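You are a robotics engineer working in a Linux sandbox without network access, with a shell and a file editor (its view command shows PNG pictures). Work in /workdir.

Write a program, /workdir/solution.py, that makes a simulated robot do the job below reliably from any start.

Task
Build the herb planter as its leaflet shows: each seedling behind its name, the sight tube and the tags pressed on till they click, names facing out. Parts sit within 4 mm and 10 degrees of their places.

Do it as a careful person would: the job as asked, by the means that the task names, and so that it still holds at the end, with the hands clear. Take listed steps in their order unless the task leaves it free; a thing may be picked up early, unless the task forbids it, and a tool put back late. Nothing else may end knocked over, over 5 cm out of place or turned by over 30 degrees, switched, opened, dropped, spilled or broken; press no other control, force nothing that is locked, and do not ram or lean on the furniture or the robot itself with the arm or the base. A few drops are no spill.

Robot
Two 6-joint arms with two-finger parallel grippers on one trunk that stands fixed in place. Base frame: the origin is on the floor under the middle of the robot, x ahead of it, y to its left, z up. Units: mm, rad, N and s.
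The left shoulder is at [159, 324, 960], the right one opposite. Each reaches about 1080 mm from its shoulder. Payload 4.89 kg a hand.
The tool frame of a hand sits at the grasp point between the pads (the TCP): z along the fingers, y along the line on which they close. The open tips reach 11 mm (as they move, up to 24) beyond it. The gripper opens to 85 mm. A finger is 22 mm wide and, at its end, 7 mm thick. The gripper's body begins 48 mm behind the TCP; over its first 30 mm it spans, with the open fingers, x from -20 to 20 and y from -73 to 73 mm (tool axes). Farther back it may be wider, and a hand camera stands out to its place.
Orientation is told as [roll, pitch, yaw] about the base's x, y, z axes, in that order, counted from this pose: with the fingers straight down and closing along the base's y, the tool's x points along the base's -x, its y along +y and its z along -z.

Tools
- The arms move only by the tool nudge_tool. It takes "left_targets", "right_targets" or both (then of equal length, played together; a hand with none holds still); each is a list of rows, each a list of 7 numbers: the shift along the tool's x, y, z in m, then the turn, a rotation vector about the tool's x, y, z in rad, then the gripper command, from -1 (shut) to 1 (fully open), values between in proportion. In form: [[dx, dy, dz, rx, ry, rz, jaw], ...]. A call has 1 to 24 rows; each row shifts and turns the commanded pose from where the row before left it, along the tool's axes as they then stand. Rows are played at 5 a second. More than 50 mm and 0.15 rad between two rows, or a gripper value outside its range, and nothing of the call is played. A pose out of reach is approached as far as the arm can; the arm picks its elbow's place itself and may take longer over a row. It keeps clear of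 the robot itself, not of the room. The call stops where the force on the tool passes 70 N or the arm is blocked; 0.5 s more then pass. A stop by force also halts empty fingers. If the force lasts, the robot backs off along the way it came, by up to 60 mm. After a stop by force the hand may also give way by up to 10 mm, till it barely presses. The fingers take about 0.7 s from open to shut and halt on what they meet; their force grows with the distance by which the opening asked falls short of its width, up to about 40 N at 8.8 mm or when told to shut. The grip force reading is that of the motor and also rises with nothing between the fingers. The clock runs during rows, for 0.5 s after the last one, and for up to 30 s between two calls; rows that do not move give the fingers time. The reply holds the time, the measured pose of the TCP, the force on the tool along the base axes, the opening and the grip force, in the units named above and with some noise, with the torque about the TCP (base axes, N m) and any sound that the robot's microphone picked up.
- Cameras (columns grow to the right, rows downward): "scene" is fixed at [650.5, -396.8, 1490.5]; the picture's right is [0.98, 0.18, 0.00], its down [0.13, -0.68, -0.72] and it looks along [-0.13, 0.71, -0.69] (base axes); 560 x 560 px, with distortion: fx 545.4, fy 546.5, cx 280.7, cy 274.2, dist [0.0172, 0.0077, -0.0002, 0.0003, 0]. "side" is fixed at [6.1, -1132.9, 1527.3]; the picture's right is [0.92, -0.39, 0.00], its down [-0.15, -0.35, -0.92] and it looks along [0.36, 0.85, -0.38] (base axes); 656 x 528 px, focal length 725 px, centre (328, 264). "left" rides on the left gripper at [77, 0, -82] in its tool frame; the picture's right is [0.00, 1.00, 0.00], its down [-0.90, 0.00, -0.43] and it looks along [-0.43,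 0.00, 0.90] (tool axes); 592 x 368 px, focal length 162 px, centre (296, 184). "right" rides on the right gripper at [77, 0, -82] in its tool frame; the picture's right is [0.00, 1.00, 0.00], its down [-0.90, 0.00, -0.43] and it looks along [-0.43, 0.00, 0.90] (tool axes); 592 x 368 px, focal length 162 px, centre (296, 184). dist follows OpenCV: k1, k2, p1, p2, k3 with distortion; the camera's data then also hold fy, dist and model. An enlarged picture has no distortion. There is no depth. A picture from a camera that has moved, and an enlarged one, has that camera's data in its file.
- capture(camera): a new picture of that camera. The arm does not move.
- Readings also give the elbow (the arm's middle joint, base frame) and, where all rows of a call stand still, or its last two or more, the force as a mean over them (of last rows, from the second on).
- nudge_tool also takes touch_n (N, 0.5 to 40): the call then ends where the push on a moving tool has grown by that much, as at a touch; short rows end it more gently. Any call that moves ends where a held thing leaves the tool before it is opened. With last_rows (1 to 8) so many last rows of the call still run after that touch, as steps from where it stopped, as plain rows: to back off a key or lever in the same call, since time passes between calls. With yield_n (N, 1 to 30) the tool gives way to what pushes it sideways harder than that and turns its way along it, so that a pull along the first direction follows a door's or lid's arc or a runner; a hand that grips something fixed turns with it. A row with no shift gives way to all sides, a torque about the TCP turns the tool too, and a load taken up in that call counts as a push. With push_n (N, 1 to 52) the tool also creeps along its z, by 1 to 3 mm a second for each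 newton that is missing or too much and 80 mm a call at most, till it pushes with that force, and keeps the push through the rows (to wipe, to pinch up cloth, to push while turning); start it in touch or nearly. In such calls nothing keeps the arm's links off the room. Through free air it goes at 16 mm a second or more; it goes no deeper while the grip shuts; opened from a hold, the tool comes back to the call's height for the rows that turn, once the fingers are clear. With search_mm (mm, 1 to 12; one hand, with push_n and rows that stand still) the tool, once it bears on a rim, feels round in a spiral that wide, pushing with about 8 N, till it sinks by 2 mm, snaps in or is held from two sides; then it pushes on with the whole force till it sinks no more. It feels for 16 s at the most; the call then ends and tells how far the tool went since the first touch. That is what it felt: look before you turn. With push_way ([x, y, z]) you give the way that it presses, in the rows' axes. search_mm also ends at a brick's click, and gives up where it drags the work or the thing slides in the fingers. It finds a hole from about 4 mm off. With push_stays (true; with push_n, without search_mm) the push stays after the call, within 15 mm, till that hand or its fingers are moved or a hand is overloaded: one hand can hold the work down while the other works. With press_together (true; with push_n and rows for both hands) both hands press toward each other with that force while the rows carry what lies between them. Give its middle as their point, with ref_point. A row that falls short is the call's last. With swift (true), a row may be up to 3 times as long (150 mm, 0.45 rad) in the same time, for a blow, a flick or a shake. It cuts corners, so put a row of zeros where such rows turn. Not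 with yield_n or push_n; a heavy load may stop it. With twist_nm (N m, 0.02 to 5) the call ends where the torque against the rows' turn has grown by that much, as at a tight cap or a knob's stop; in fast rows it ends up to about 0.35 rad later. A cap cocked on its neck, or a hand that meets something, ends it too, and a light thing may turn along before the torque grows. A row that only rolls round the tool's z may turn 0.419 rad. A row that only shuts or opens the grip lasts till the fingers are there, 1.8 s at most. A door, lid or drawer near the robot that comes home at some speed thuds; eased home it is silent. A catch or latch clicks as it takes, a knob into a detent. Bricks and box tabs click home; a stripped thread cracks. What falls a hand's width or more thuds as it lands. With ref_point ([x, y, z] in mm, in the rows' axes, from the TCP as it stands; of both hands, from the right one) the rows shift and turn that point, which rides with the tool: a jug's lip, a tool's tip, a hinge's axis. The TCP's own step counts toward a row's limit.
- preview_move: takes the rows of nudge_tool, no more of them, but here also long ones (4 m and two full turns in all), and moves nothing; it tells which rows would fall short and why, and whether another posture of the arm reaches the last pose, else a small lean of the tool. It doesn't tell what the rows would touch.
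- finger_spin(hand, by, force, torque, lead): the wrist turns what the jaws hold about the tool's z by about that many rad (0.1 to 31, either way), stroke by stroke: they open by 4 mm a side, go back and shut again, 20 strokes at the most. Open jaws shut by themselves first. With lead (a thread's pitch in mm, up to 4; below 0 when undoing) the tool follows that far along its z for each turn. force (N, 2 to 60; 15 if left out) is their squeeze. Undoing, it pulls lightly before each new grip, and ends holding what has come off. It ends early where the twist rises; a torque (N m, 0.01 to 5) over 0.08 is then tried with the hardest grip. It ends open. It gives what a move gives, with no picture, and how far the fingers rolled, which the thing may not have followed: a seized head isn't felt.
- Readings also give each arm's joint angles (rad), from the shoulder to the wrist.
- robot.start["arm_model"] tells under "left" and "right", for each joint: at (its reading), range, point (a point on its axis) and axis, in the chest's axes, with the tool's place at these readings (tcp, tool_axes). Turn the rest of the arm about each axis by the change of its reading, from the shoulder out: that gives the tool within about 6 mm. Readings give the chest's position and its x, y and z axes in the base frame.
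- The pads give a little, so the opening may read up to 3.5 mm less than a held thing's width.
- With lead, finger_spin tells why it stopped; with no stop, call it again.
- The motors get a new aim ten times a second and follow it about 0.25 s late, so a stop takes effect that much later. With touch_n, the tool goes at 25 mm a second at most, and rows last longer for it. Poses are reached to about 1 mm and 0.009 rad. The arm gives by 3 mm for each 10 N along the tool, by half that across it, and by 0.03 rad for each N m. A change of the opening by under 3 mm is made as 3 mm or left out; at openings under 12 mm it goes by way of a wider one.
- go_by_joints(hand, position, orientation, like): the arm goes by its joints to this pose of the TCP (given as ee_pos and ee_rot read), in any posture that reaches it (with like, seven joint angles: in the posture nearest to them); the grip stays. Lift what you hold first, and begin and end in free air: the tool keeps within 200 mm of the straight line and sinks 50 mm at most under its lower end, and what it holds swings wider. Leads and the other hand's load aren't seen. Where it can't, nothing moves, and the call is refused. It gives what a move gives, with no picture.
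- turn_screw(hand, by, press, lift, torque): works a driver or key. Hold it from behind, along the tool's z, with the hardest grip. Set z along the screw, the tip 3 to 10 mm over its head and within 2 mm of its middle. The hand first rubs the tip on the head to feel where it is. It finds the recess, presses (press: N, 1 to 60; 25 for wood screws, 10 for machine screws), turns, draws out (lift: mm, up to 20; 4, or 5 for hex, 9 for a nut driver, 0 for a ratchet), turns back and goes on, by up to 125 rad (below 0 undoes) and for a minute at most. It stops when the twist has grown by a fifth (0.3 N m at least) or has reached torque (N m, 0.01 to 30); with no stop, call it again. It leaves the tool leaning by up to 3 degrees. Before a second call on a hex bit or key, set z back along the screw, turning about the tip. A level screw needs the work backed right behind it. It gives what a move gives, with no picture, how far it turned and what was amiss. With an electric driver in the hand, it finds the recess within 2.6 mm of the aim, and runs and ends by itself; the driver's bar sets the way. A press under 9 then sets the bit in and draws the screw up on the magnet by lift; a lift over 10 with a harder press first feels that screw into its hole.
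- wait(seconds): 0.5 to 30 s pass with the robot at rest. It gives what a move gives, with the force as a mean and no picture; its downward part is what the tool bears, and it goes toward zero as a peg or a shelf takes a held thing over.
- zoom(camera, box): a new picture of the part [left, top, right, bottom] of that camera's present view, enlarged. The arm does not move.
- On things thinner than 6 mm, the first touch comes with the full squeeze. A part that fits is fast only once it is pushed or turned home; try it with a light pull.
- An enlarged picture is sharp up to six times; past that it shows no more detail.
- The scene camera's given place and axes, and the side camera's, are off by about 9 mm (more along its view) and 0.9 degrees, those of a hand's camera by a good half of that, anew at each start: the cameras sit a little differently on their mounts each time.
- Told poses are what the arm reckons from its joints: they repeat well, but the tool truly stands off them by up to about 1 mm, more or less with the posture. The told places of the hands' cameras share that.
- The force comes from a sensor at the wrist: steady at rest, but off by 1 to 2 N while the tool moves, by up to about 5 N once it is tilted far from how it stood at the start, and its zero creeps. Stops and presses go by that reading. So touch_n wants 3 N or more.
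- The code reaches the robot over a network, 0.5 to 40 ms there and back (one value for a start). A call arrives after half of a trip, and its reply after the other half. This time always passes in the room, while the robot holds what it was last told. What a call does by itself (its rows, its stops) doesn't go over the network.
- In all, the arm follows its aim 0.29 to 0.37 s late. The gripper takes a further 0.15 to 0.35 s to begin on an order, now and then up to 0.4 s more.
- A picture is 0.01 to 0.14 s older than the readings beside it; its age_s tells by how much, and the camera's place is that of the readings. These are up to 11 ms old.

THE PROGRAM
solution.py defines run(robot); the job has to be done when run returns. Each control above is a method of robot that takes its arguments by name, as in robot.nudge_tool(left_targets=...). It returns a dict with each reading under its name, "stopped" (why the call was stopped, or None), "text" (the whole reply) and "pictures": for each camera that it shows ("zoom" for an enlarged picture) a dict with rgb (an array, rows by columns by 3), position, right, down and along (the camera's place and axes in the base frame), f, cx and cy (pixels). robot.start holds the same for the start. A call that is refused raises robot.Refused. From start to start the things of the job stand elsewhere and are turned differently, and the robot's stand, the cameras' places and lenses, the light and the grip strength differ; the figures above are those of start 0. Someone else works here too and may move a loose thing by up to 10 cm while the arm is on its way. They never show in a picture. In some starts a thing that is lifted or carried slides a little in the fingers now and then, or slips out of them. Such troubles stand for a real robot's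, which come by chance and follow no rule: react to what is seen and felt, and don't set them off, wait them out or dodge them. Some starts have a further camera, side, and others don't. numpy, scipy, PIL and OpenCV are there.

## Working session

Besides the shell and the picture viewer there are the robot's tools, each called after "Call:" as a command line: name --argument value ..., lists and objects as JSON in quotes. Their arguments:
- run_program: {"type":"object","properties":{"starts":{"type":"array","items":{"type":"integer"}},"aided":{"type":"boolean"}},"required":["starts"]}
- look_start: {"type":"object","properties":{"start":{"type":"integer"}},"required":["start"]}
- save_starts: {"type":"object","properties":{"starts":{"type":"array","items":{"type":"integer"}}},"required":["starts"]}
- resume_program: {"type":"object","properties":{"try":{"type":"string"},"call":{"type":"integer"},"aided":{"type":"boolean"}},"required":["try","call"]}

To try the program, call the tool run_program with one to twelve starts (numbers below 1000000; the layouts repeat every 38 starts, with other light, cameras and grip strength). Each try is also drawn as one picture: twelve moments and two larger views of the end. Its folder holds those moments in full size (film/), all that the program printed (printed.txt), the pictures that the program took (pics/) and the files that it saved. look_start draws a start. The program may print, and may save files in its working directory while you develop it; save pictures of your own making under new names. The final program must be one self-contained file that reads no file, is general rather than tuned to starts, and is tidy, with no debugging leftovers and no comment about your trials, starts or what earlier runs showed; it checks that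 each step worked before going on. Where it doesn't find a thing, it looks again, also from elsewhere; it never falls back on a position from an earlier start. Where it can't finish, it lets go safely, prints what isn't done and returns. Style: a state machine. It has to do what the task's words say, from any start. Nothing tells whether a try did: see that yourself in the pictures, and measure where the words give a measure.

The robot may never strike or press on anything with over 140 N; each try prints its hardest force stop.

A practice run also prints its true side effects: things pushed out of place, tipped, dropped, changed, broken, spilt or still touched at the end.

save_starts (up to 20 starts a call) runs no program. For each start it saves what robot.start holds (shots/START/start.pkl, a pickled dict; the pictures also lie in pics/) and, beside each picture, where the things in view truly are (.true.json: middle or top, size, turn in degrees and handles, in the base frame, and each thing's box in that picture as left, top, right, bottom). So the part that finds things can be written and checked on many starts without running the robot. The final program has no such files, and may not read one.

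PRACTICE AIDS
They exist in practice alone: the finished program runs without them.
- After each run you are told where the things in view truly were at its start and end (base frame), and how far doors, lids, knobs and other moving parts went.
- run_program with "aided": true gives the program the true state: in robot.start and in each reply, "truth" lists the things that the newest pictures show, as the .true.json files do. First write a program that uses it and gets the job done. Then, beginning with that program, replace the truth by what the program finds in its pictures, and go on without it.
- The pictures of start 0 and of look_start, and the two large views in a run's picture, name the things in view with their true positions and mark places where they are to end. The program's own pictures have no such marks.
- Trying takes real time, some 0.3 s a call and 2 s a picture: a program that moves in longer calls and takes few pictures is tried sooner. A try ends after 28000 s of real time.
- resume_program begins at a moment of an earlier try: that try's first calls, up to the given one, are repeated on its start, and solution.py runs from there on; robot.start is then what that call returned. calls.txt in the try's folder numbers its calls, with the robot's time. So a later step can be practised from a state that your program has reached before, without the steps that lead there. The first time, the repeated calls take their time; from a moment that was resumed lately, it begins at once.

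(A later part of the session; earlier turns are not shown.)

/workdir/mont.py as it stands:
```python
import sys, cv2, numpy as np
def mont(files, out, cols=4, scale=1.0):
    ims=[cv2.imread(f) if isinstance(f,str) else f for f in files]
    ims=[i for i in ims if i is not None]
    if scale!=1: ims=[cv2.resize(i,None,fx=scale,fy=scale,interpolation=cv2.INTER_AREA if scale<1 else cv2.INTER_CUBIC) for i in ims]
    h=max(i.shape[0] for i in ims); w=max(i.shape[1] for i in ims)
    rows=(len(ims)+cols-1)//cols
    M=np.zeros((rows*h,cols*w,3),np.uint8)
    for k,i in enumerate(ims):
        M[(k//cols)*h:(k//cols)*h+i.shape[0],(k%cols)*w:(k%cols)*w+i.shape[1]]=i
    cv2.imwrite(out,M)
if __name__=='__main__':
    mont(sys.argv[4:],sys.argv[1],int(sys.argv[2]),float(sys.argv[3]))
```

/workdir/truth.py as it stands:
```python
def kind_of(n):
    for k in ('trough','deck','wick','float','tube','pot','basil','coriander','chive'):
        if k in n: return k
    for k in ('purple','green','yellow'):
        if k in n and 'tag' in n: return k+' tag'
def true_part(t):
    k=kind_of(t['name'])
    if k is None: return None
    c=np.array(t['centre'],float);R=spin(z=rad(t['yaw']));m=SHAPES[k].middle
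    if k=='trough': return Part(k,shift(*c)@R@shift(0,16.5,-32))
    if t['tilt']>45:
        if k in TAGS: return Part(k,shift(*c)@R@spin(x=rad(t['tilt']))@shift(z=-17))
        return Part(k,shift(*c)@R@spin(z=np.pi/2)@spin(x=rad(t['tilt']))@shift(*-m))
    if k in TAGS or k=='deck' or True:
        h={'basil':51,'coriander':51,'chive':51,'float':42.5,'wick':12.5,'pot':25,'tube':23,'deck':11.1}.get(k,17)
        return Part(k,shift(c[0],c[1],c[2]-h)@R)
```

View /workdir/runs/036_start128/film.png

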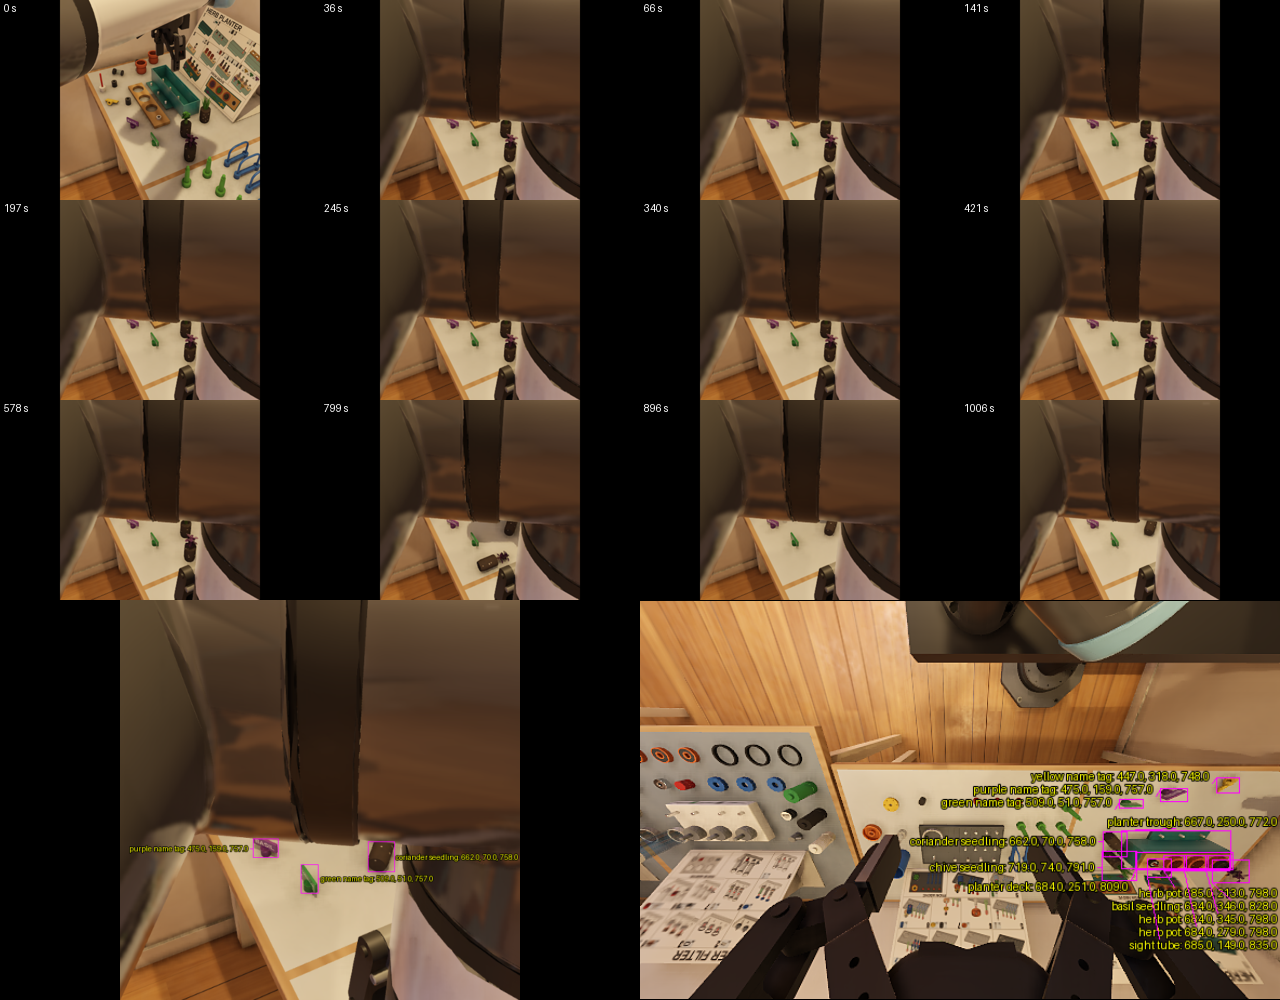

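```bash
cd /workdir && cp -r src src_036 && cp solution.py solution_036.py && cat src/g_job.py
```

```text
# ------------------------------------------------------------------- the job

TABLE_HEIGHT = 740.0
PARKED = shift(350, -450, 1150) @ TOOL_DOWN
OVERVIEWS = [shift(480, 300, 1150), shift(560, 220, 1200), shift(420, 160, 1220)]
WIDE_BOX = [127, 0, 465, 210]       # the part of the hand's picture that lies clear of the fingers
SWEEP = [   # from the table's front and left edges: x, y and height; then the hand's yaw and tilt
    (185, 200, 250, 0, 0), (185, 410, 250, 0, 0), (185, 620, 250, 0, 0), (330, 640, 230, 0, -0.45),
    (385, 620, 250, 0, 0), (385, 410, 250, 0, 0), (385, 200, 250, 0, 0), (300, 170, 200, 0.35, -0.6)]
WICK_TRIES = np.array([(0, 0), (1.1, 0), (-1.1, 0), (0, 1.1), (0, -1.1)])     # along the pads and across them
MOST_SETBACKS, MOST_MOVES = 7, 24   # for one step


class Setback(Exception):
    """A step didn't go as it should."""


class Job:
    """The state machine. Each state is a method that returns the next one."""

    def __init__(self, robot):
        self.robot, self.arm, self.camera = robot, Arm(robot), Camera()
        self.room = self.planner = self.trough = None
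        self.parts = []         # every part whose place is known
        self.seated = {}        # the part in the planter for each step done
        self.move = None        # the move under way
        self.held = None        # the pose of its part in the tool's frame
        self.view = None        # a picture that the next state needs
        self.doubtful = []      # parts that were only half made out
        self.mistakes = []      # and those that turned out not to be there
        self.setbacks = self.moves = 0

    def run(self):
        state = self.park
        while state:
            try:
                state = state()
            except Exception as reason:     # a setback, a refused call or anything else: the way on is the same
                self.report(f"setback in {state.__name__}: {reason}")
                self.setbacks += 1
                state = None if state == self.finish else self.recover

    def report(self, text):
        print(f"{self.arm.reading['time']:.0f} s: {text}")

    # --- what is known

    @property
    def todo(self):
        return [step for step in STEPS if step not in self.seated]

    @property
    def step(self):
        return self.todo[0]

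    @property
    def planter(self):
        return [self.trough, *self.seated.values()]

    @property
    def loose(self):
        return [part for part in self.parts if part not in self.planter]

    @property
    def strays(self):
        """The loose parts that lie in or on the planter."""
        low = self.room.level + 4
        return [part for part in self.loose if self.trough.distance(np.array([[*part.middle[:2], low]])) < 0]

    @property
    def wanted(self):
        """The loose parts that would do for the next step."""
        return [part for part in self.strays or self.loose if part.kind == self.step.kind]

    @property
    def missing(self):
        return {kind: count - sum(part.kind == kind for part in self.parts) for kind, count in KIT.items()}

    def others(self, part):
        return [other for other in self.parts if other is not part]

    def lose(self, part, reason):
        self.parts.remove(part)
        raise Setback(f"the {part.kind} {reason}")

    def planter_moved(self, change):
        for part in self.planter:
            part.pose = change @ part.pose

    def sight_planter(self, views, guide):
        """Measures one of the planter's parts again and moves the rest along; tells whether it was seen.

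        Its double edges can fit in more than one place, so it is taken to have moved only if that fits much better."""
        still, moved, others = Part(guide.kind, guide.pose), Part(guide.kind, guide.pose), self.others(guide)
        refine(views, still, others, (1.3, 1.0, 0.8))
        still.score = evidence(views, still, others)
        track(views, moved, others, 8, 4)
        found = still if still.score > moved.score - 0.12 else moved
        if found.score > 0.4:
            self.planter_moved(found.pose @ inverse(guide.pose))
        return found.score > 0.4

    # --- looking and moving

    def picture(self, box=None):
        self.arm.rest()
        if box is None:
            return View(self.robot.capture(camera="left")["pictures"]["left"], self.camera, self.arm.width)
        return View(self.robot.zoom(camera="left", box=box)["pictures"]["zoom"], self.camera, self.arm.width)

    def close_up(self, points, margin):
        """An enlarged picture of some points and so many mm round them."""
        local = apply(inverse(self.arm.tool() @ CAMERA_IN_TOOL @ self.camera.mount), np.atleast_2d(points))
        scale = CAMERA_FOCUS / np.maximum(local[:, 2:], 20)
        pixels = local[:, :2] * scale + CAMERA_SIZE / 2
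        low, high = (np.clip(edge, 0, CAMERA_SIZE) for edge in
                     ((pixels - margin * scale).min(0), (pixels + margin * scale).max(0)))
        half = CAMERA_SIZE / 2 * np.clip(((high - low) / CAMERA_SIZE).max(), 0.18, 0.95)
        middle = np.clip((low + high) / 2, half, CAMERA_SIZE - half)
        return self.picture([int(round(value)) for value in (*(middle - half), *(middle + half))])

    def looks_at(self, target, margin, headings, part=None, **options):
        """Enlarged pictures of a point and so many mm round it, one for each row of headings that has a good one."""
        for yaws in headings:
            self.planner.roll = self.arm.joints[5]
            pose = self.planner.viewpoint(target, yaws, part, **options)
            if pose is not None:
                self.travel(pose, FULL_OPENING)
                yield self.close_up(target, margin)

    def looks_round(self, target, margin, part=None, **options):
        """Pictures of a point from four sides, across the trough and along it."""
        sides = heading(self.trough.pose[:3, 0]) + np.array([1, 0, -1, 2])[:, None] * np.pi / 2
        return self.looks_at(target, margin, sides + (0, 0.45, -0.45), part, **options)

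    def view_from(self, x, y, height, yaw=0.0, tilt=0.0):
        """A picture from a place over the table, or from as near it as the arm can safely get."""
        spots = np.linspace((x, y), (self.room.front + 200, self.room.left - 380), 20)
        turned = spin(z=yaw) @ TOOL_DOWN @ spin(y=tilt)
        poses = np.array([shift(*spot, self.room.level + height) @ turned for spot in spots])
        self.travel(poses[np.argmax(self.planner.clearance(poses, FULL_OPENING) > 12)], FULL_OPENING)
        return self.picture(WIDE_BOX)

    def sweep(self, turn=0.0):
        """Pictures that cover the kit's part of the table."""
        return [self.view_from(self.room.front + x, self.room.left - y, height, yaw if tilt else turn, tilt)
                for x, y, height, yaw, tilt in SWEEP]

    def travel(self, goal, opening=None):
        """Goes to a tool pose along a clear way, the last of it down gently; empty fingers may change their opening."""
        arm, part = self.arm, None if self.held is None else self.move.part
        if opening is not None:
            if self.planner.clearance(arm.tool()[None], opening)[0] < 3:
                self.rise_clear()
            arm.opening = opening
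        for _ in range(6):
            poses = self.planner.route(arm.tool(), goal, arm.width if part else arm.opening, part, self.held)
            if poses is None:
                raise Setback("no clear way")
            while len(poses) > 1 and np.allclose(poses[-2][:2], goal[:2], atol=0.005):
                poses.pop()
            stopped = arm.play(poses)
            if stopped and not arm.slipped:
                arm.retrace(poses)
            if not stopped and abs(poses[-1][2, 3] - goal[2, 3]) > 1:
                stopped = arm.line(goal, 25, touch_n=10)
            if not stopped:
                return arm.settle(goal)
            if not (part and arm.slipped):
                break
            self.check_hold()
        raise Setback(stopped)

    def lower(self, goal, force, step=4.0):
        """Goes straight to a pose unless it touches something; tells whether it did."""
        return self.arm.line(goal, step, touch_n=force) is not None

    def rise(self, height, step=15.0):
        self.arm.line(shift(z=height) @ self.arm.tool(), step)

    def rise_clear(self):
        self.rise(max(0, self.room.level + 185 - self.arm.tool()[2, 3]))

    # --- states: getting to know the place

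    def park(self):
        if self.arm.line(PARKED, 45, "right"):
            raise Setback("the right arm can't get out of the way")
        return self.find_table

    def find_table(self):
        for pose in OVERVIEWS:
            self.arm.line(pose @ TOOL_DOWN, 45)
            self.view = self.picture()
            find_white(self.view, TABLE_HEIGHT)
            self.room = find_table(self.view, TABLE_HEIGHT)
            if self.room:
                self.planner = Planner(self.room, self.parts)
                return self.survey
        raise Setback("the table isn't in sight")

    def survey(self):
        views = self.sweep(0.25 * (self.setbacks % 3 - 1) if self.setbacks else 0.0)
        trough, deck = (find_board(views, self.room, kind) for kind in ("trough", "deck"))
        if not (trough and deck):
            raise Setback("the trough or the deck isn't in sight")
        x, y = (trough.middle + deck.middle)[:2] / 2
        y = min(y, self.room.left - 290)
        around = [self.view_from(x, y, 175, yaw) for yaw in (2.2, 0.75, -0.75, -2.2)]
        around.append(self.view_from(x - 20, y, 190, 0, -0.5))
        level, share = calibrate(around + views, self.camera, [trough, deck], self.room.level)
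        room = find_table(self.view, level)
        if share < 0.45 or not room or not find_leaflet([self.view, *views], room):
            raise Setback("the pictures don't agree")
        room.leaflet_home = room.leaflet
        self.room = self.planner.room = room
        self.trough = trough
        self.parts[:] = filter(None, [trough, find_board(views, room, "deck")])
        return self.take_stock(views)

    def search(self):
        """Looks the table over again for the parts that aren't where they were."""
        self.room.width = 760 if self.setbacks > 2 else 700
        views = self.sweep((0.6, 0.0, -0.6)[self.setbacks % 3])
        self.find_planter(views)
        self.parts[:] = self.planter + [part for part in self.loose if track(views, part, self.parts, 4, 4)]
        return self.take_stock(views)

    def take_stock(self, views):
        if self.missing["deck"]:
            self.parts += filter(None, [find_board(views, self.room, "deck", (0, 20, 40, 60))])
        found = find_parts(views, self.room, self.missing, self.parts, self.mistakes)
        self.doubtful = [part for part in found if part.score < SURE]
        self.parts += [part for part in found if part not in self.doubtful]
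        return self.search_closely if any(self.missing.values()) else self.choose

    def search_closely(self):
        """Looks from all round at the doubtful parts, where the last one was lost, and at the planter."""
        for part in self.doubtful:
            if self.missing[part.kind] and self.look_for([part], part.middle) and part not in self.parts:
                self.mistakes.append(part)
        if isinstance(self.move, Move):
            kind = self.move.part.kind
            seats = [Part(kind, self.trough.pose @ step.seat)
                     for step in self.todo if family(step.kind) == family(kind)]
            for place in [self.move.part.middle] + [apply(self.trough.pose, (x, -15, 0)) for x in (-65, 65)]:
                self.look_for([seat for seat in seats if np.hypot(*(seat.middle - place)[:2]) < 70], place)
        if self.todo and not (self.wanted or self.strays):
            raise Setback(f"no {self.step.kind} in sight")
        return self.choose

    def look_for(self, guesses, place):
        """Looks near a place for the missing parts, as guessed and then in any attitude; tells whether it could."""
        place = np.array([*place[:2], self.room.level + 40])
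        kinds = [kind for kind, count in self.missing.items() if count and kind != "deck"]
        views = list(self.looks_round(place, 90, distances=(125, 160))) if kinds else []
        for kind in kinds if len(views) > 1 else ():
            part = first(guess for guess in guesses if guess.kind == kind and examine(views, guess, self.parts)) \
                or find_fallen(views, self.room, kind, place, self.parts, self.mistakes)
            if part and self.room.holds(part.middle)[0]:
                self.parts.append(part)
                if kind in HERBS and part not in guesses:
                    name_seedlings(views, [part], [herb for herb in HERBS if herb == kind or self.missing[herb]])
        return len(views) > 1

    def find_planter(self, views):
        if not self.sight_planter(views, self.trough):
            turns = [turn_about(self.trough, self.trough.pose, 0, 0, 0, rad(a)) for a in range(-30, 31, 3)]
            pose = search(views, self.trough.shape, turns, grid(120, 5), 5.0)[1]
            self.planter_moved(pose @ inverse(self.trough.pose))
            if not self.sight_planter(views, self.trough):
                raise Setback("the planter isn't in sight")

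    # --- states: what to do next

    def choose(self):
        self.moves += 1
        self.planner.roll = self.arm.joints[5]
        if self.moves > MOST_MOVES:
            return self.finish
        if not self.todo:
            self.move = self.planner.shove(0)
            return self.slide_leaflet if self.move else self.finish
        if not (self.wanted or self.strays):
            return self.search
        seat = self.trough.pose @ self.step.seat
        for part in self.wanted:    # one that slipped may have fallen into its seat
            if not self.step.clicks and part.pose[2, 2] > 0.995 and np.abs(part.pose - seat)[:3, 3].max() < 2 \
                    and (part.shape.round or part.pose[:3, 0] @ seat[:3, 0] > 0.999):
                return self.done(part, self.step)
        if self.step.kind in TAGS and any(tag.upright and not tag.read for tag in self.wanted):
            return self.read_tag
        parts = self.wanted or self.strays
        goal = (self.step, seat) if self.wanted else (None, None)
        move = self.planner.next_move(parts, self.loose, *goal)
        if move is None:
            self.mistakes += parts
            self.parts[:] = [part for part in self.parts if part not in parts]
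            raise Setback(f"no way to take the {parts[0].kind}")
        self.move = move
        return self.slide_leaflet if isinstance(move, Shove) else self.approach

    def read_tag(self):
        """Looks on which face a standing tag bears its name, and turns its frame to suit."""
        tag = self.wanted[0]
        yaws = heading(tag.pose[:3, 1]) + np.array([0, np.pi, 0.5, -0.5, np.pi + 0.5, np.pi - 0.5])
        view = first(self.looks_at(tag.middle, 45, [yaws], tag))
        if view is None:
            raise Setback(f"no place to read the {tag.kind} from")
        there = track([view], tag, self.parts)
        if not (there or hidden(view, tag, self.parts)):
            self.lose(tag, "isn't where it was")
        face, share = lettering(view, tag, self.parts)
        if not there or share is None:
            self.planner.shunned.append(view.tool)
            return self.choose
        if (share > 0.12) != (face < 0):
            tag.pose = tag.pose @ spin(z=np.pi)
        tag.read = True
        return self.choose

    def slide_leaflet(self):
        """Pushes the leaflet's stand along by its edge, out of the hand's way or back again."""
        arm, shove, room = self.arm, self.move, self.room
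        self.travel(shove.start @ shift(z=-HOVER), 0.0)
        if self.lower(shove.start, 5, 10):
            self.planner.shunned.append(shove.start)
        else:
            self.lower(shove.end, 15, 10)
            arm.line(shift(*-12 * np.sign(shove.way) * room.leaflet[:3, 1]) @ arm.tool(), 10)
            room.leaflet = room.leaflet @ shift(y=shove.way)
        arm.line(arm.tool() @ shift(z=-HOVER), 20)
        x, y = room.leaflet[:2, 3]
        if not find_leaflet([self.view_from(x - 110, y + side, 230, 0, -0.3) for side in (60, -60)], room):
            raise Setback("the leaflet isn't in sight")
        return self.choose

    # --- states: one move

    def approach(self):
        """Hovers over the part and makes sure that it lies as planned."""
        part = self.move.part
        self.travel(shift(z=HOVER) @ part.pose @ self.move.grasp, self.move.opening)
        before = part.outline
        self.view = self.close_up(before, 22)
        if not (track([self.view], part, self.parts) or hidden(self.view, part, self.parts)):
            self.planner.shunned.append(part.pose @ self.move.grasp)
            self.lose(part, "isn't where it was")
        return self.choose if np.abs(part.outline - before).max() > 4 else self.grasp

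    def grasp(self):
        arm, move, part = self.arm, self.move, self.move.part
        self.planner.shunned.append(part.pose @ move.grasp)
        if self.lower(shift(z=3) @ part.pose @ move.grasp, 5, 8):
            raise Setback("the fingers met something on their way down")
        view = self.close_up(part.outline, 10)
        if track([view], Part(part.kind, part.pose), self.others(part), 3, 4):
            refine([self.view, view], part, self.parts, (1.3, 1.0, 0.8))
        elif not hidden(view, part, self.parts):
            raise Setback(f"the {part.kind} isn't between the fingers")
        move.origin = part.pose
        arm.settle(part.pose @ move.grasp)
        soft = GRIPS["wick"].width if move.rough else move.width
        arm.grip(soft - 3.2 if part.kind == "wick" else 0.0)      # felt must keep its hole open
        if not move.fits(arm.width):
            raise Setback(f"the fingers closed to {arm.width:.0f} mm")
        held = inverse(arm.tool()) @ part.pose
        self.held = shift(y=apply(inverse(move.grasp) - held, part.shape.middle)[1]) @ held     # the pads centre it
        self.rise(30, 10)
        self.check_hold()
        self.planner.shunned.pop()
        return self.carry

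    def feel_hold(self):
        self.move.part.pose = self.arm.tool() @ self.held
        if not self.move.fits(self.arm.width):
            raise Setback(f"the {self.move.part.kind} slipped")

    def check_hold(self):
        """Makes sure that the part is in the fingers, and looks how it sits there."""
        part = self.move.part
        view = self.close_up(apply(self.arm.tool() @ self.held, part.shape.solid), 12)
        self.feel_hold()
        held = self.held if self.move.rough else in_hand(view, part, self.held, self.parts)
        if held is not None:
            self.held, part.pose = held, self.arm.tool() @ held
        elif not hidden(view, part, self.parts):
            raise Setback(f"the {part.kind} isn't seen in the fingers")

    def tool_for(self, goal):
        """The tool's pose that puts the held part at a goal."""
        if self.move.part.shape.round and goal[2, 2] > 0.9:
            goal = goal @ spin(z=heading(self.move.grasp[:3, 1]) - heading(self.held[1, :3]))
        return goal @ inverse(self.held)

    def carry(self):
        """Brings the part over its goal: at first over the planter's rim, and the deck to one side, to hide less."""
        move = self.move
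        height = 28 + self.step.lead * move.final
        if move.final and not move.aims:
            height = max(height, self.room.level + RIM + 12 - move.goal[2, 3])
        hover = shift(z=height) @ self.tool_for(move.goal)
        if move.final and move.part.kind == "deck":
            across = self.trough.pose[:3, 1]
            hover = shift(*-110 * np.sign(across[0]) * across) @ hover
        self.travel(hover)
        self.check_hold()
        landing = shift(z=4) @ self.tool_for(move.goal)
        if self.planner.room_to_land(landing[None], move.part, move.width, move.width)[0] < -2:
            raise Setback(f"the {move.part.kind} has turned too far in the fingers")
        return self.aim if move.final else self.set_down

    def let_go(self):
        """Opens the fingers as far as there is room, and lifts them off."""
        move, tool = self.move, self.arm.tool()[None]
        openings = [min(move.width + spare, FULL_OPENING) for spare in (24, 14, 9)]
        roomy = [width for width in openings if self.planner.room_to_land(tool, move.part, width, width)[0] > 1.5]
        self.arm.grip(roomy[0] if roomy else move.width + 6)
        self.held = None
        self.rise(HOVER)

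    def put_down(self, pose):
        """Lowers the held part from just over a pose until it bears, and lets go."""
        goal = self.tool_for(pose)
        self.arm.line(shift(z=20) @ goal, 10)
        self.lower(shift(z=-15) @ goal, 3, 3)
        self.let_go()
        self.move.part.pose = pose

    def set_down(self):
        part = self.move.part
        self.put_down(self.move.goal)
        if self.move.rough:
            self.parts.remove(part)
            return self.search
        view = self.close_up(part.outline, 25)
        if not (track([view], part, self.parts) or hidden(view, part, self.parts)):
            self.lose(part, "didn't stay where it was put")
        return self.choose

    def aim(self):
        """Measures the part that takes this one, from close above it."""
        move, step = self.move, self.step
        guide = self.seated.get(step.guide, self.trough)
        before = guide.pose
        entry = apply(self.trough.pose, step.entry)
        view = self.close_up(guide.outline, 8) if step.kind == "deck" else self.close_up(entry, 60)
        if not self.sight_planter([view], guide):
            raise Setback("the planter isn't seen where it was")
        move.goal = guide.pose @ inverse(before) @ move.goal
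        move.aims += 1
        return self.carry if move.aims == 1 and step.entry[2] + 28 < RIM else self.insert

    @property
    def proud(self):
        """How far the held part's foot stands over its seat."""
        return (self.arm.tool() @ self.held)[2, 3] - self.move.goal[2, 3]

    def press(self, force, **options):
        """Presses straight down; tells whether a click was heard."""
        tool = self.arm.tool()
        self.arm.play([tool] * 4, push_n=force, push_way=(-UP @ tool[:3, :3]).tolist(), **options)
        return self.arm.clicked

    def insert(self):
        """Lowers the part into its seat. If it sticks, a hard part is pressed and then feels for the way in;
        a wick, which would tip, is tried again a little to one side."""
        arm, move, step = self.arm, self.move, self.step
        goal = self.tool_for(move.goal)
        if step.kind == "wick":
            goal = shift(*WICK_TRIES[move.misses] @ np.array([np.cross(goal[:3, 1], UP), goal[:3, 1]])) @ goal
        if step.kind == "deck":
            arm.line(shift(z=step.lead + 28) @ goal, 20)
        arm.line(shift(z=step.lead + 4) @ goal, 10)
        arm.settle(shift(z=step.lead + 4) @ goal)
        self.feel_hold()
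        self.lower(shift(z=-5) @ goal, 4, 2.5)
        clicked = arm.clicked
        self.feel_hold()
        if step.kind == "wick" and step.catch < self.proud < step.lead - 0.6:   # the peg is in, but the felt binds
            arm.grip(move.width)
            self.lower(goal, 4, 2.5)
            return self.release
        if self.proud > step.catch and step.kind != "wick":
            clicked = self.press(12 if step.clicks else 9)
        if self.proud > step.catch and step.kind != "wick":
            clicked = self.press(30 if step.clicks else 10, search_mm=3)
            if self.proud < step.catch:
                dragged = shift(*(arm.tool() - goal)[:2, 3])
                self.planter_moved(dragged)
                move.goal = dragged @ move.goal
        if step.clicks and not clicked and self.proud < step.catch:
            clicked = self.press(34)
        if self.proud < step.catch and (clicked or not step.clicks):
            return self.release
        self.rise(step.lead + 28 - self.proud, 8)
        move.misses += 1
        if move.misses < (len(WICK_TRIES) if step.kind == "wick" else 3):
            return self.carry
        raise Setback(f"the {step.kind} doesn't go home")

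    def sits(self, view, step):
        """Whether a picture shows a step's part in its seat."""
        part, guide = self.seated[step], self.seated.get(step.guide, self.trough)
        if part.kind in HERBS:
            return self.sight_planter([view], guide) and plug_shows(view, part, self.parts)

        def fits():
            found, others = Part(part.kind, part.pose), self.others(part)
            there = track([view], found, others, 3, 3, 3)
            if part.kind == "deck":     # one end may ride on the trough's rim
                refine([view], found, others, (2.5, 1.5, 1.2, 1.0, 0.8), 3, 0.03)
            return there and np.abs(found.outline - part.outline).max() < 3.5

        return fits() or self.sight_planter([view], guide) and fits()

    def release(self):
        """Lets go. Unless the part has clicked home, looks whether it sits, if need be from all round."""
        part, step = self.move.part, self.step
        self.let_go()
        part.pose = self.move.goal

        def views():
            yield self.close_up(apply(part.pose, np.vstack([piece.vertices for piece in part.shape.pieces])), 30)
            yield from self.looks_round(part.middle, part.shape.extent + 35, part)

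        self.seated[step] = part
        if not (step.clicks or any(self.sits(view, step) for view in views())):
            del self.seated[step]
            self.lose(part, "isn't seen in its place")
        return self.done(part, step)

    def done(self, part, step):
        self.seated[step] = part
        self.report(f"the {part.kind} is in place")
        self.setbacks = self.moves = 0
        self.planner.shunned.clear()
        return self.choose

    # --- states: setbacks and the end

    def recover(self):
        holding = self.held is not None
        if holding and self.arm.width > 3:
            self.planner.shunned.append(self.tool_for(self.move.goal))
            return self.put_back if self.setbacks <= MOST_SETBACKS + 2 else self.finish
        if holding:
            self.held = None
            self.parts.remove(self.move.part)
        elif isinstance(self.move, Move) and self.arm.opening < self.move.width:
            self.arm.grip(self.move.opening)
        if self.setbacks > MOST_SETBACKS:
            return self.finish
        if self.trough is None:
            return self.survey if self.room else self.find_table
        self.rise_clear()
        return self.search

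    def put_back(self):
        pose = self.planner.put_away(self.move, self.held)
        pose = self.move.origin if pose is None else pose
        self.travel(shift(z=45) @ self.tool_for(pose))
        self.put_down(pose)
        return self.recover

    def finish(self):
        """Puts down whatever is still in the fingers, takes the hand clear and tells how things stand."""
        self.report("not done: " + ", ".join(step.kind for step in self.todo) if self.todo else "the planter is built")
        if self.held is not None:
            self.lower(shift(z=self.room.level - self.arm.tool()[2, 3]) @ self.arm.tool(), 3, 10)
            self.let_go()
        if self.room:
            self.rise_clear()
            self.travel(OVERVIEWS[0] @ TOOL_DOWN, FULL_OPENING)


def run(robot):
    Job(robot).run()
```

```bash
cd /workdir && ls runs/036_start128 | head; ls runs/036_start128/pics | wc -l; head -5 runs/036_start128/calls.txt | cut -c1-300; awk '{print}' runs/036_start128/calls.txt | sed -n '505,706p' | cut -c1-170; cat show.py
```

```text
calls.txt
film
film.png
pics
printed.txt
solution.py
246
1 3.3 s nudge_tool
2 6.1 s nudge_tool
3 7.1 s wait
4 7.1 s capture
5 10.4 s nudge_tool
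505 722.7 s zoom
506 726.9 s nudge_tool
507 728.0 s nudge_tool
508 729.1 s nudge_tool
509 730.1 s nudge_tool
510 731.2 s wait
511 731.2 s zoom
512 734.8 s nudge_tool
513 735.9 s wait
514 735.9 s zoom
515 737.1 s nudge_tool
516 738.1 s nudge_tool
517 739.2 s nudge_tool
518 741.1 s nudge_tool
519 742.6 s nudge_tool
520 743.6 s wait
521 743.6 s zoom
522 747.6 s nudge_tool
523 748.6 s nudge_tool
524 749.9 s nudge_tool
525 751.0 s nudge_tool
526 752.1 s nudge_tool
527 753.1 s wait
528 753.1 s zoom
529 754.6 s wait
530 754.6 s zoom
531 758.2 s nudge_tool
532 761.8 s nudge_tool
533 762.9 s nudge_tool
534 764.0 s nudge_tool
535 765.0 s nudge_tool
536 766.3 s nudge_tool
537 770.6 s nudge_tool
538 772.1 s nudge_tool
539 774.0 s nudge_tool
540 775.6 s nudge_tool
541 779.9 s nudge_tool
542 781.0 s nudge_tool
543 782.1 s nudge_tool
544 783.2 s nudge_tool
545 784.2 s wait
546 784.2 s zoom
547 786.7 s nudge_tool
548 787.8 s nudge_tool
549 788.8 s nudge_tool
550 789.9 s nudge_tool
551 790.9 s wait
552 791.0 s zoom
553 793.3 s nudge_tool
554 794.4 s nudge_tool
555 795.4 s nudge_tool
556 796.5 s nudge_tool
557 797.5 s wait
558 797.6 s zoom
559 799.5 s nudge_tool
560 800.6 s nudge_tool
561 801.6 s nudge_tool
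562 802.7 s nudge_tool
563 803.8 s wait
564 803.8 s zoom
565 805.7 s nudge_tool
566 806.8 s nudge_tool
567 807.8 s nudge_tool
568 808.9 s nudge_tool
569 809.9 s wait
570 810.0 s zoom
571 812.3 s nudge_tool
572 813.4 s nudge_tool
573 814.4 s nudge_tool
574 815.5 s nudge_tool
575 816.5 s wait
576 816.6 s zoom
577 818.9 s nudge_tool
578 820.0 s nudge_tool
579 821.0 s nudge_tool
580 822.1 s nudge_tool
581 823.1 s wait
582 823.2 s zoom
583 825.6 s nudge_tool
584 826.7 s nudge_tool
585 827.7 s nudge_tool
586 828.8 s nudge_tool
587 829.8 s wait
588 829.9 s zoom
589 848.8 s nudge_tool
590 850.9 s nudge_tool
591 851.9 s nudge_tool
592 853.0 s nudge_tool
593 854.1 s nudge_tool
594 855.1 s wait
595 855.2 s zoom
596 858.9 s nudge_tool
597 860.0 s wait
598 860.0 s zoom
599 861.1 s nudge_tool
600 862.2 s nudge_tool
601 863.3 s nudge_tool
602 865.2 s nudge_tool
603 866.6 s nudge_tool
604 867.7 s wait
605 867.7 s zoom
606 870.9 s nudge_tool
607 872.3 s nudge_tool
608 873.4 s nudge_tool
609 874.5 s nudge_tool
610 875.6 s nudge_tool
611 876.6 s wait
612 876.6 s zoom
613 877.8 s nudge_tool
614 880.1 s nudge_tool
615 882.0 s nudge_tool
616 883.9 s nudge_tool
617 884.9 s wait
618 885.0 s zoom
619 888.1 s nudge_tool
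620 889.2 s nudge_tool
621 890.3 s nudge_tool
622 891.4 s nudge_tool
623 892.4 s wait
624 892.5 s zoom
625 896.2 s nudge_tool
626 897.2 s wait
627 897.3 s zoom
628 898.5 s nudge_tool
629 899.5 s nudge_tool
630 900.6 s nudge_tool
631 902.5 s nudge_tool
632 904.0 s nudge_tool
633 905.0 s wait
634 905.0 s zoom
635 909.5 s nudge_tool
636 910.9 s nudge_tool
637 911.9 s nudge_tool
638 913.0 s nudge_tool
639 914.1 s nudge_tool
640 915.1 s wait
641 915.1 s zoom
642 916.3 s nudge_tool
643 918.7 s nudge_tool
644 920.6 s nudge_tool
645 922.4 s nudge_tool
646 923.5 s wait
647 923.5 s zoom
648 927.7 s nudge_tool
649 929.5 s nudge_tool
650 930.6 s nudge_tool
651 931.7 s nudge_tool
652 932.8 s nudge_tool
653 933.8 s wait
654 933.8 s zoom
655 937.5 s nudge_tool
656 938.5 s wait
657 938.5 s zoom
658 939.7 s nudge_tool
659 940.8 s nudge_tool
660 941.8 s nudge_tool
661 943.7 s nudge_tool
662 945.2 s nudge_tool
663 946.2 s wait
664 946.3 s zoom
665 948.6 s nudge_tool
666 949.6 s nudge_tool
667 950.7 s nudge_tool
668 951.8 s nudge_tool
669 952.8 s wait
670 952.9 s zoom
671 954.1 s wait
672 954.1 s zoom
673 955.6 s nudge_tool
674 956.7 s nudge_tool
675 957.7 s nudge_tool
676 958.8 s nudge_tool
677 963.8 s nudge_tool
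678 965.6 s nudge_tool
679 967.5 s nudge_tool
680 968.6 s wait
681 968.6 s zoom
682 971.9 s nudge_tool
683 973.9 s nudge_tool
684 974.9 s nudge_tool
685 976.0 s nudge_tool
686 977.1 s nudge_tool
687 978.1 s wait
688 978.2 s zoom
689 981.9 s nudge_tool
690 983.0 s wait
691 983.0 s zoom
692 984.1 s nudge_tool
693 985.2 s nudge_tool
694 986.3 s nudge_tool
695 988.2 s nudge_tool
696 989.6 s nudge_tool
697 990.7 s wait
698 990.7 s zoom
699 993.5 s nudge_tool
700 995.6 s nudge_tool
701 997.5 s nudge_tool
702 999.4 s nudge_tool
703 1003.0 s nudge_tool
704 1004.1 s nudge_tool
705 1005.2 s nudge_tool
706 1006.3 s nudge_tool
# python3 show.py RUN i j k ... [cols=3] [scale=1] [raw]: pictures with the known parts drawn
import glob,pickle,sys
for f in sorted(glob.glob('src/[a-g]_*.py')): exec(open(f).read())
exec(open('truth.py').read())
from mont import mont
def load(d):
    return pickle.load(open(d+'/meta.pkl','rb'))
def view_of(d,M,i,cam=None):
    m=M[i]
    if cam is None: cam=Camera();cam.mount=m['mount'];cam.white=m['white'];cam.excess=m.get('excess',np.ones(3))
    return View({**m['pic'],'rgb':cv2.imread(d+'/p%03d.png'%i)[...,::-1]},cam,m['width'])
def parts_of(m):
    ps=[Part(k,T) for k,T in m['parts']]
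    if m['held'] is not None and m['part'] is not None: ps[m['part']].pose=m['tool']@m['held']
    return ps
def draw(view,parts,text='',sp=1.5):
    im=np.ascontiguousarray(np.clip(view.rgb,0,255)[...,::-1].astype(np.uint8))
    for p in parts:
        if apply(inverse(view.pose),p.middle)[2]<20: continue
        for pts,n,c in outlines(view,p.shape,p.pose,sp,True,[q for q in parts if q is not p]):
            px=view.project(apply(p.pose,pts))[0]
            for u in px[view.shows(px)]: im[int(round(u[1])),int(round(u[0]))]=(255,0,255)
    cv2.putText(im,text,(4,16),0,.55,(255,255,0),1)
    return im
if __name__=='__main__':
    d=glob.glob('runs/'+sys.argv[1]+'*')[0] if not sys.argv[1].count('_') else 'runs/'+sys.argv[1].replace('_','_start');M=load(d);o=dict(a.split('=') for a in sys.argv[2:] if '=' in a)
    ims=[]
    for i in [int(a) for a in sys.argv[2:] if a.isdigit()]:
        ps=parts_of(M[i])
        if 'raw' in sys.argv: ps=[]
        ims.append(draw(view_of(d,M,i),ps,'%d %s'%(i,M[i]['state'])))
    mont(ims,'v/a.png',int(o.get('cols',3)),float(o.get('scale',1)))
```

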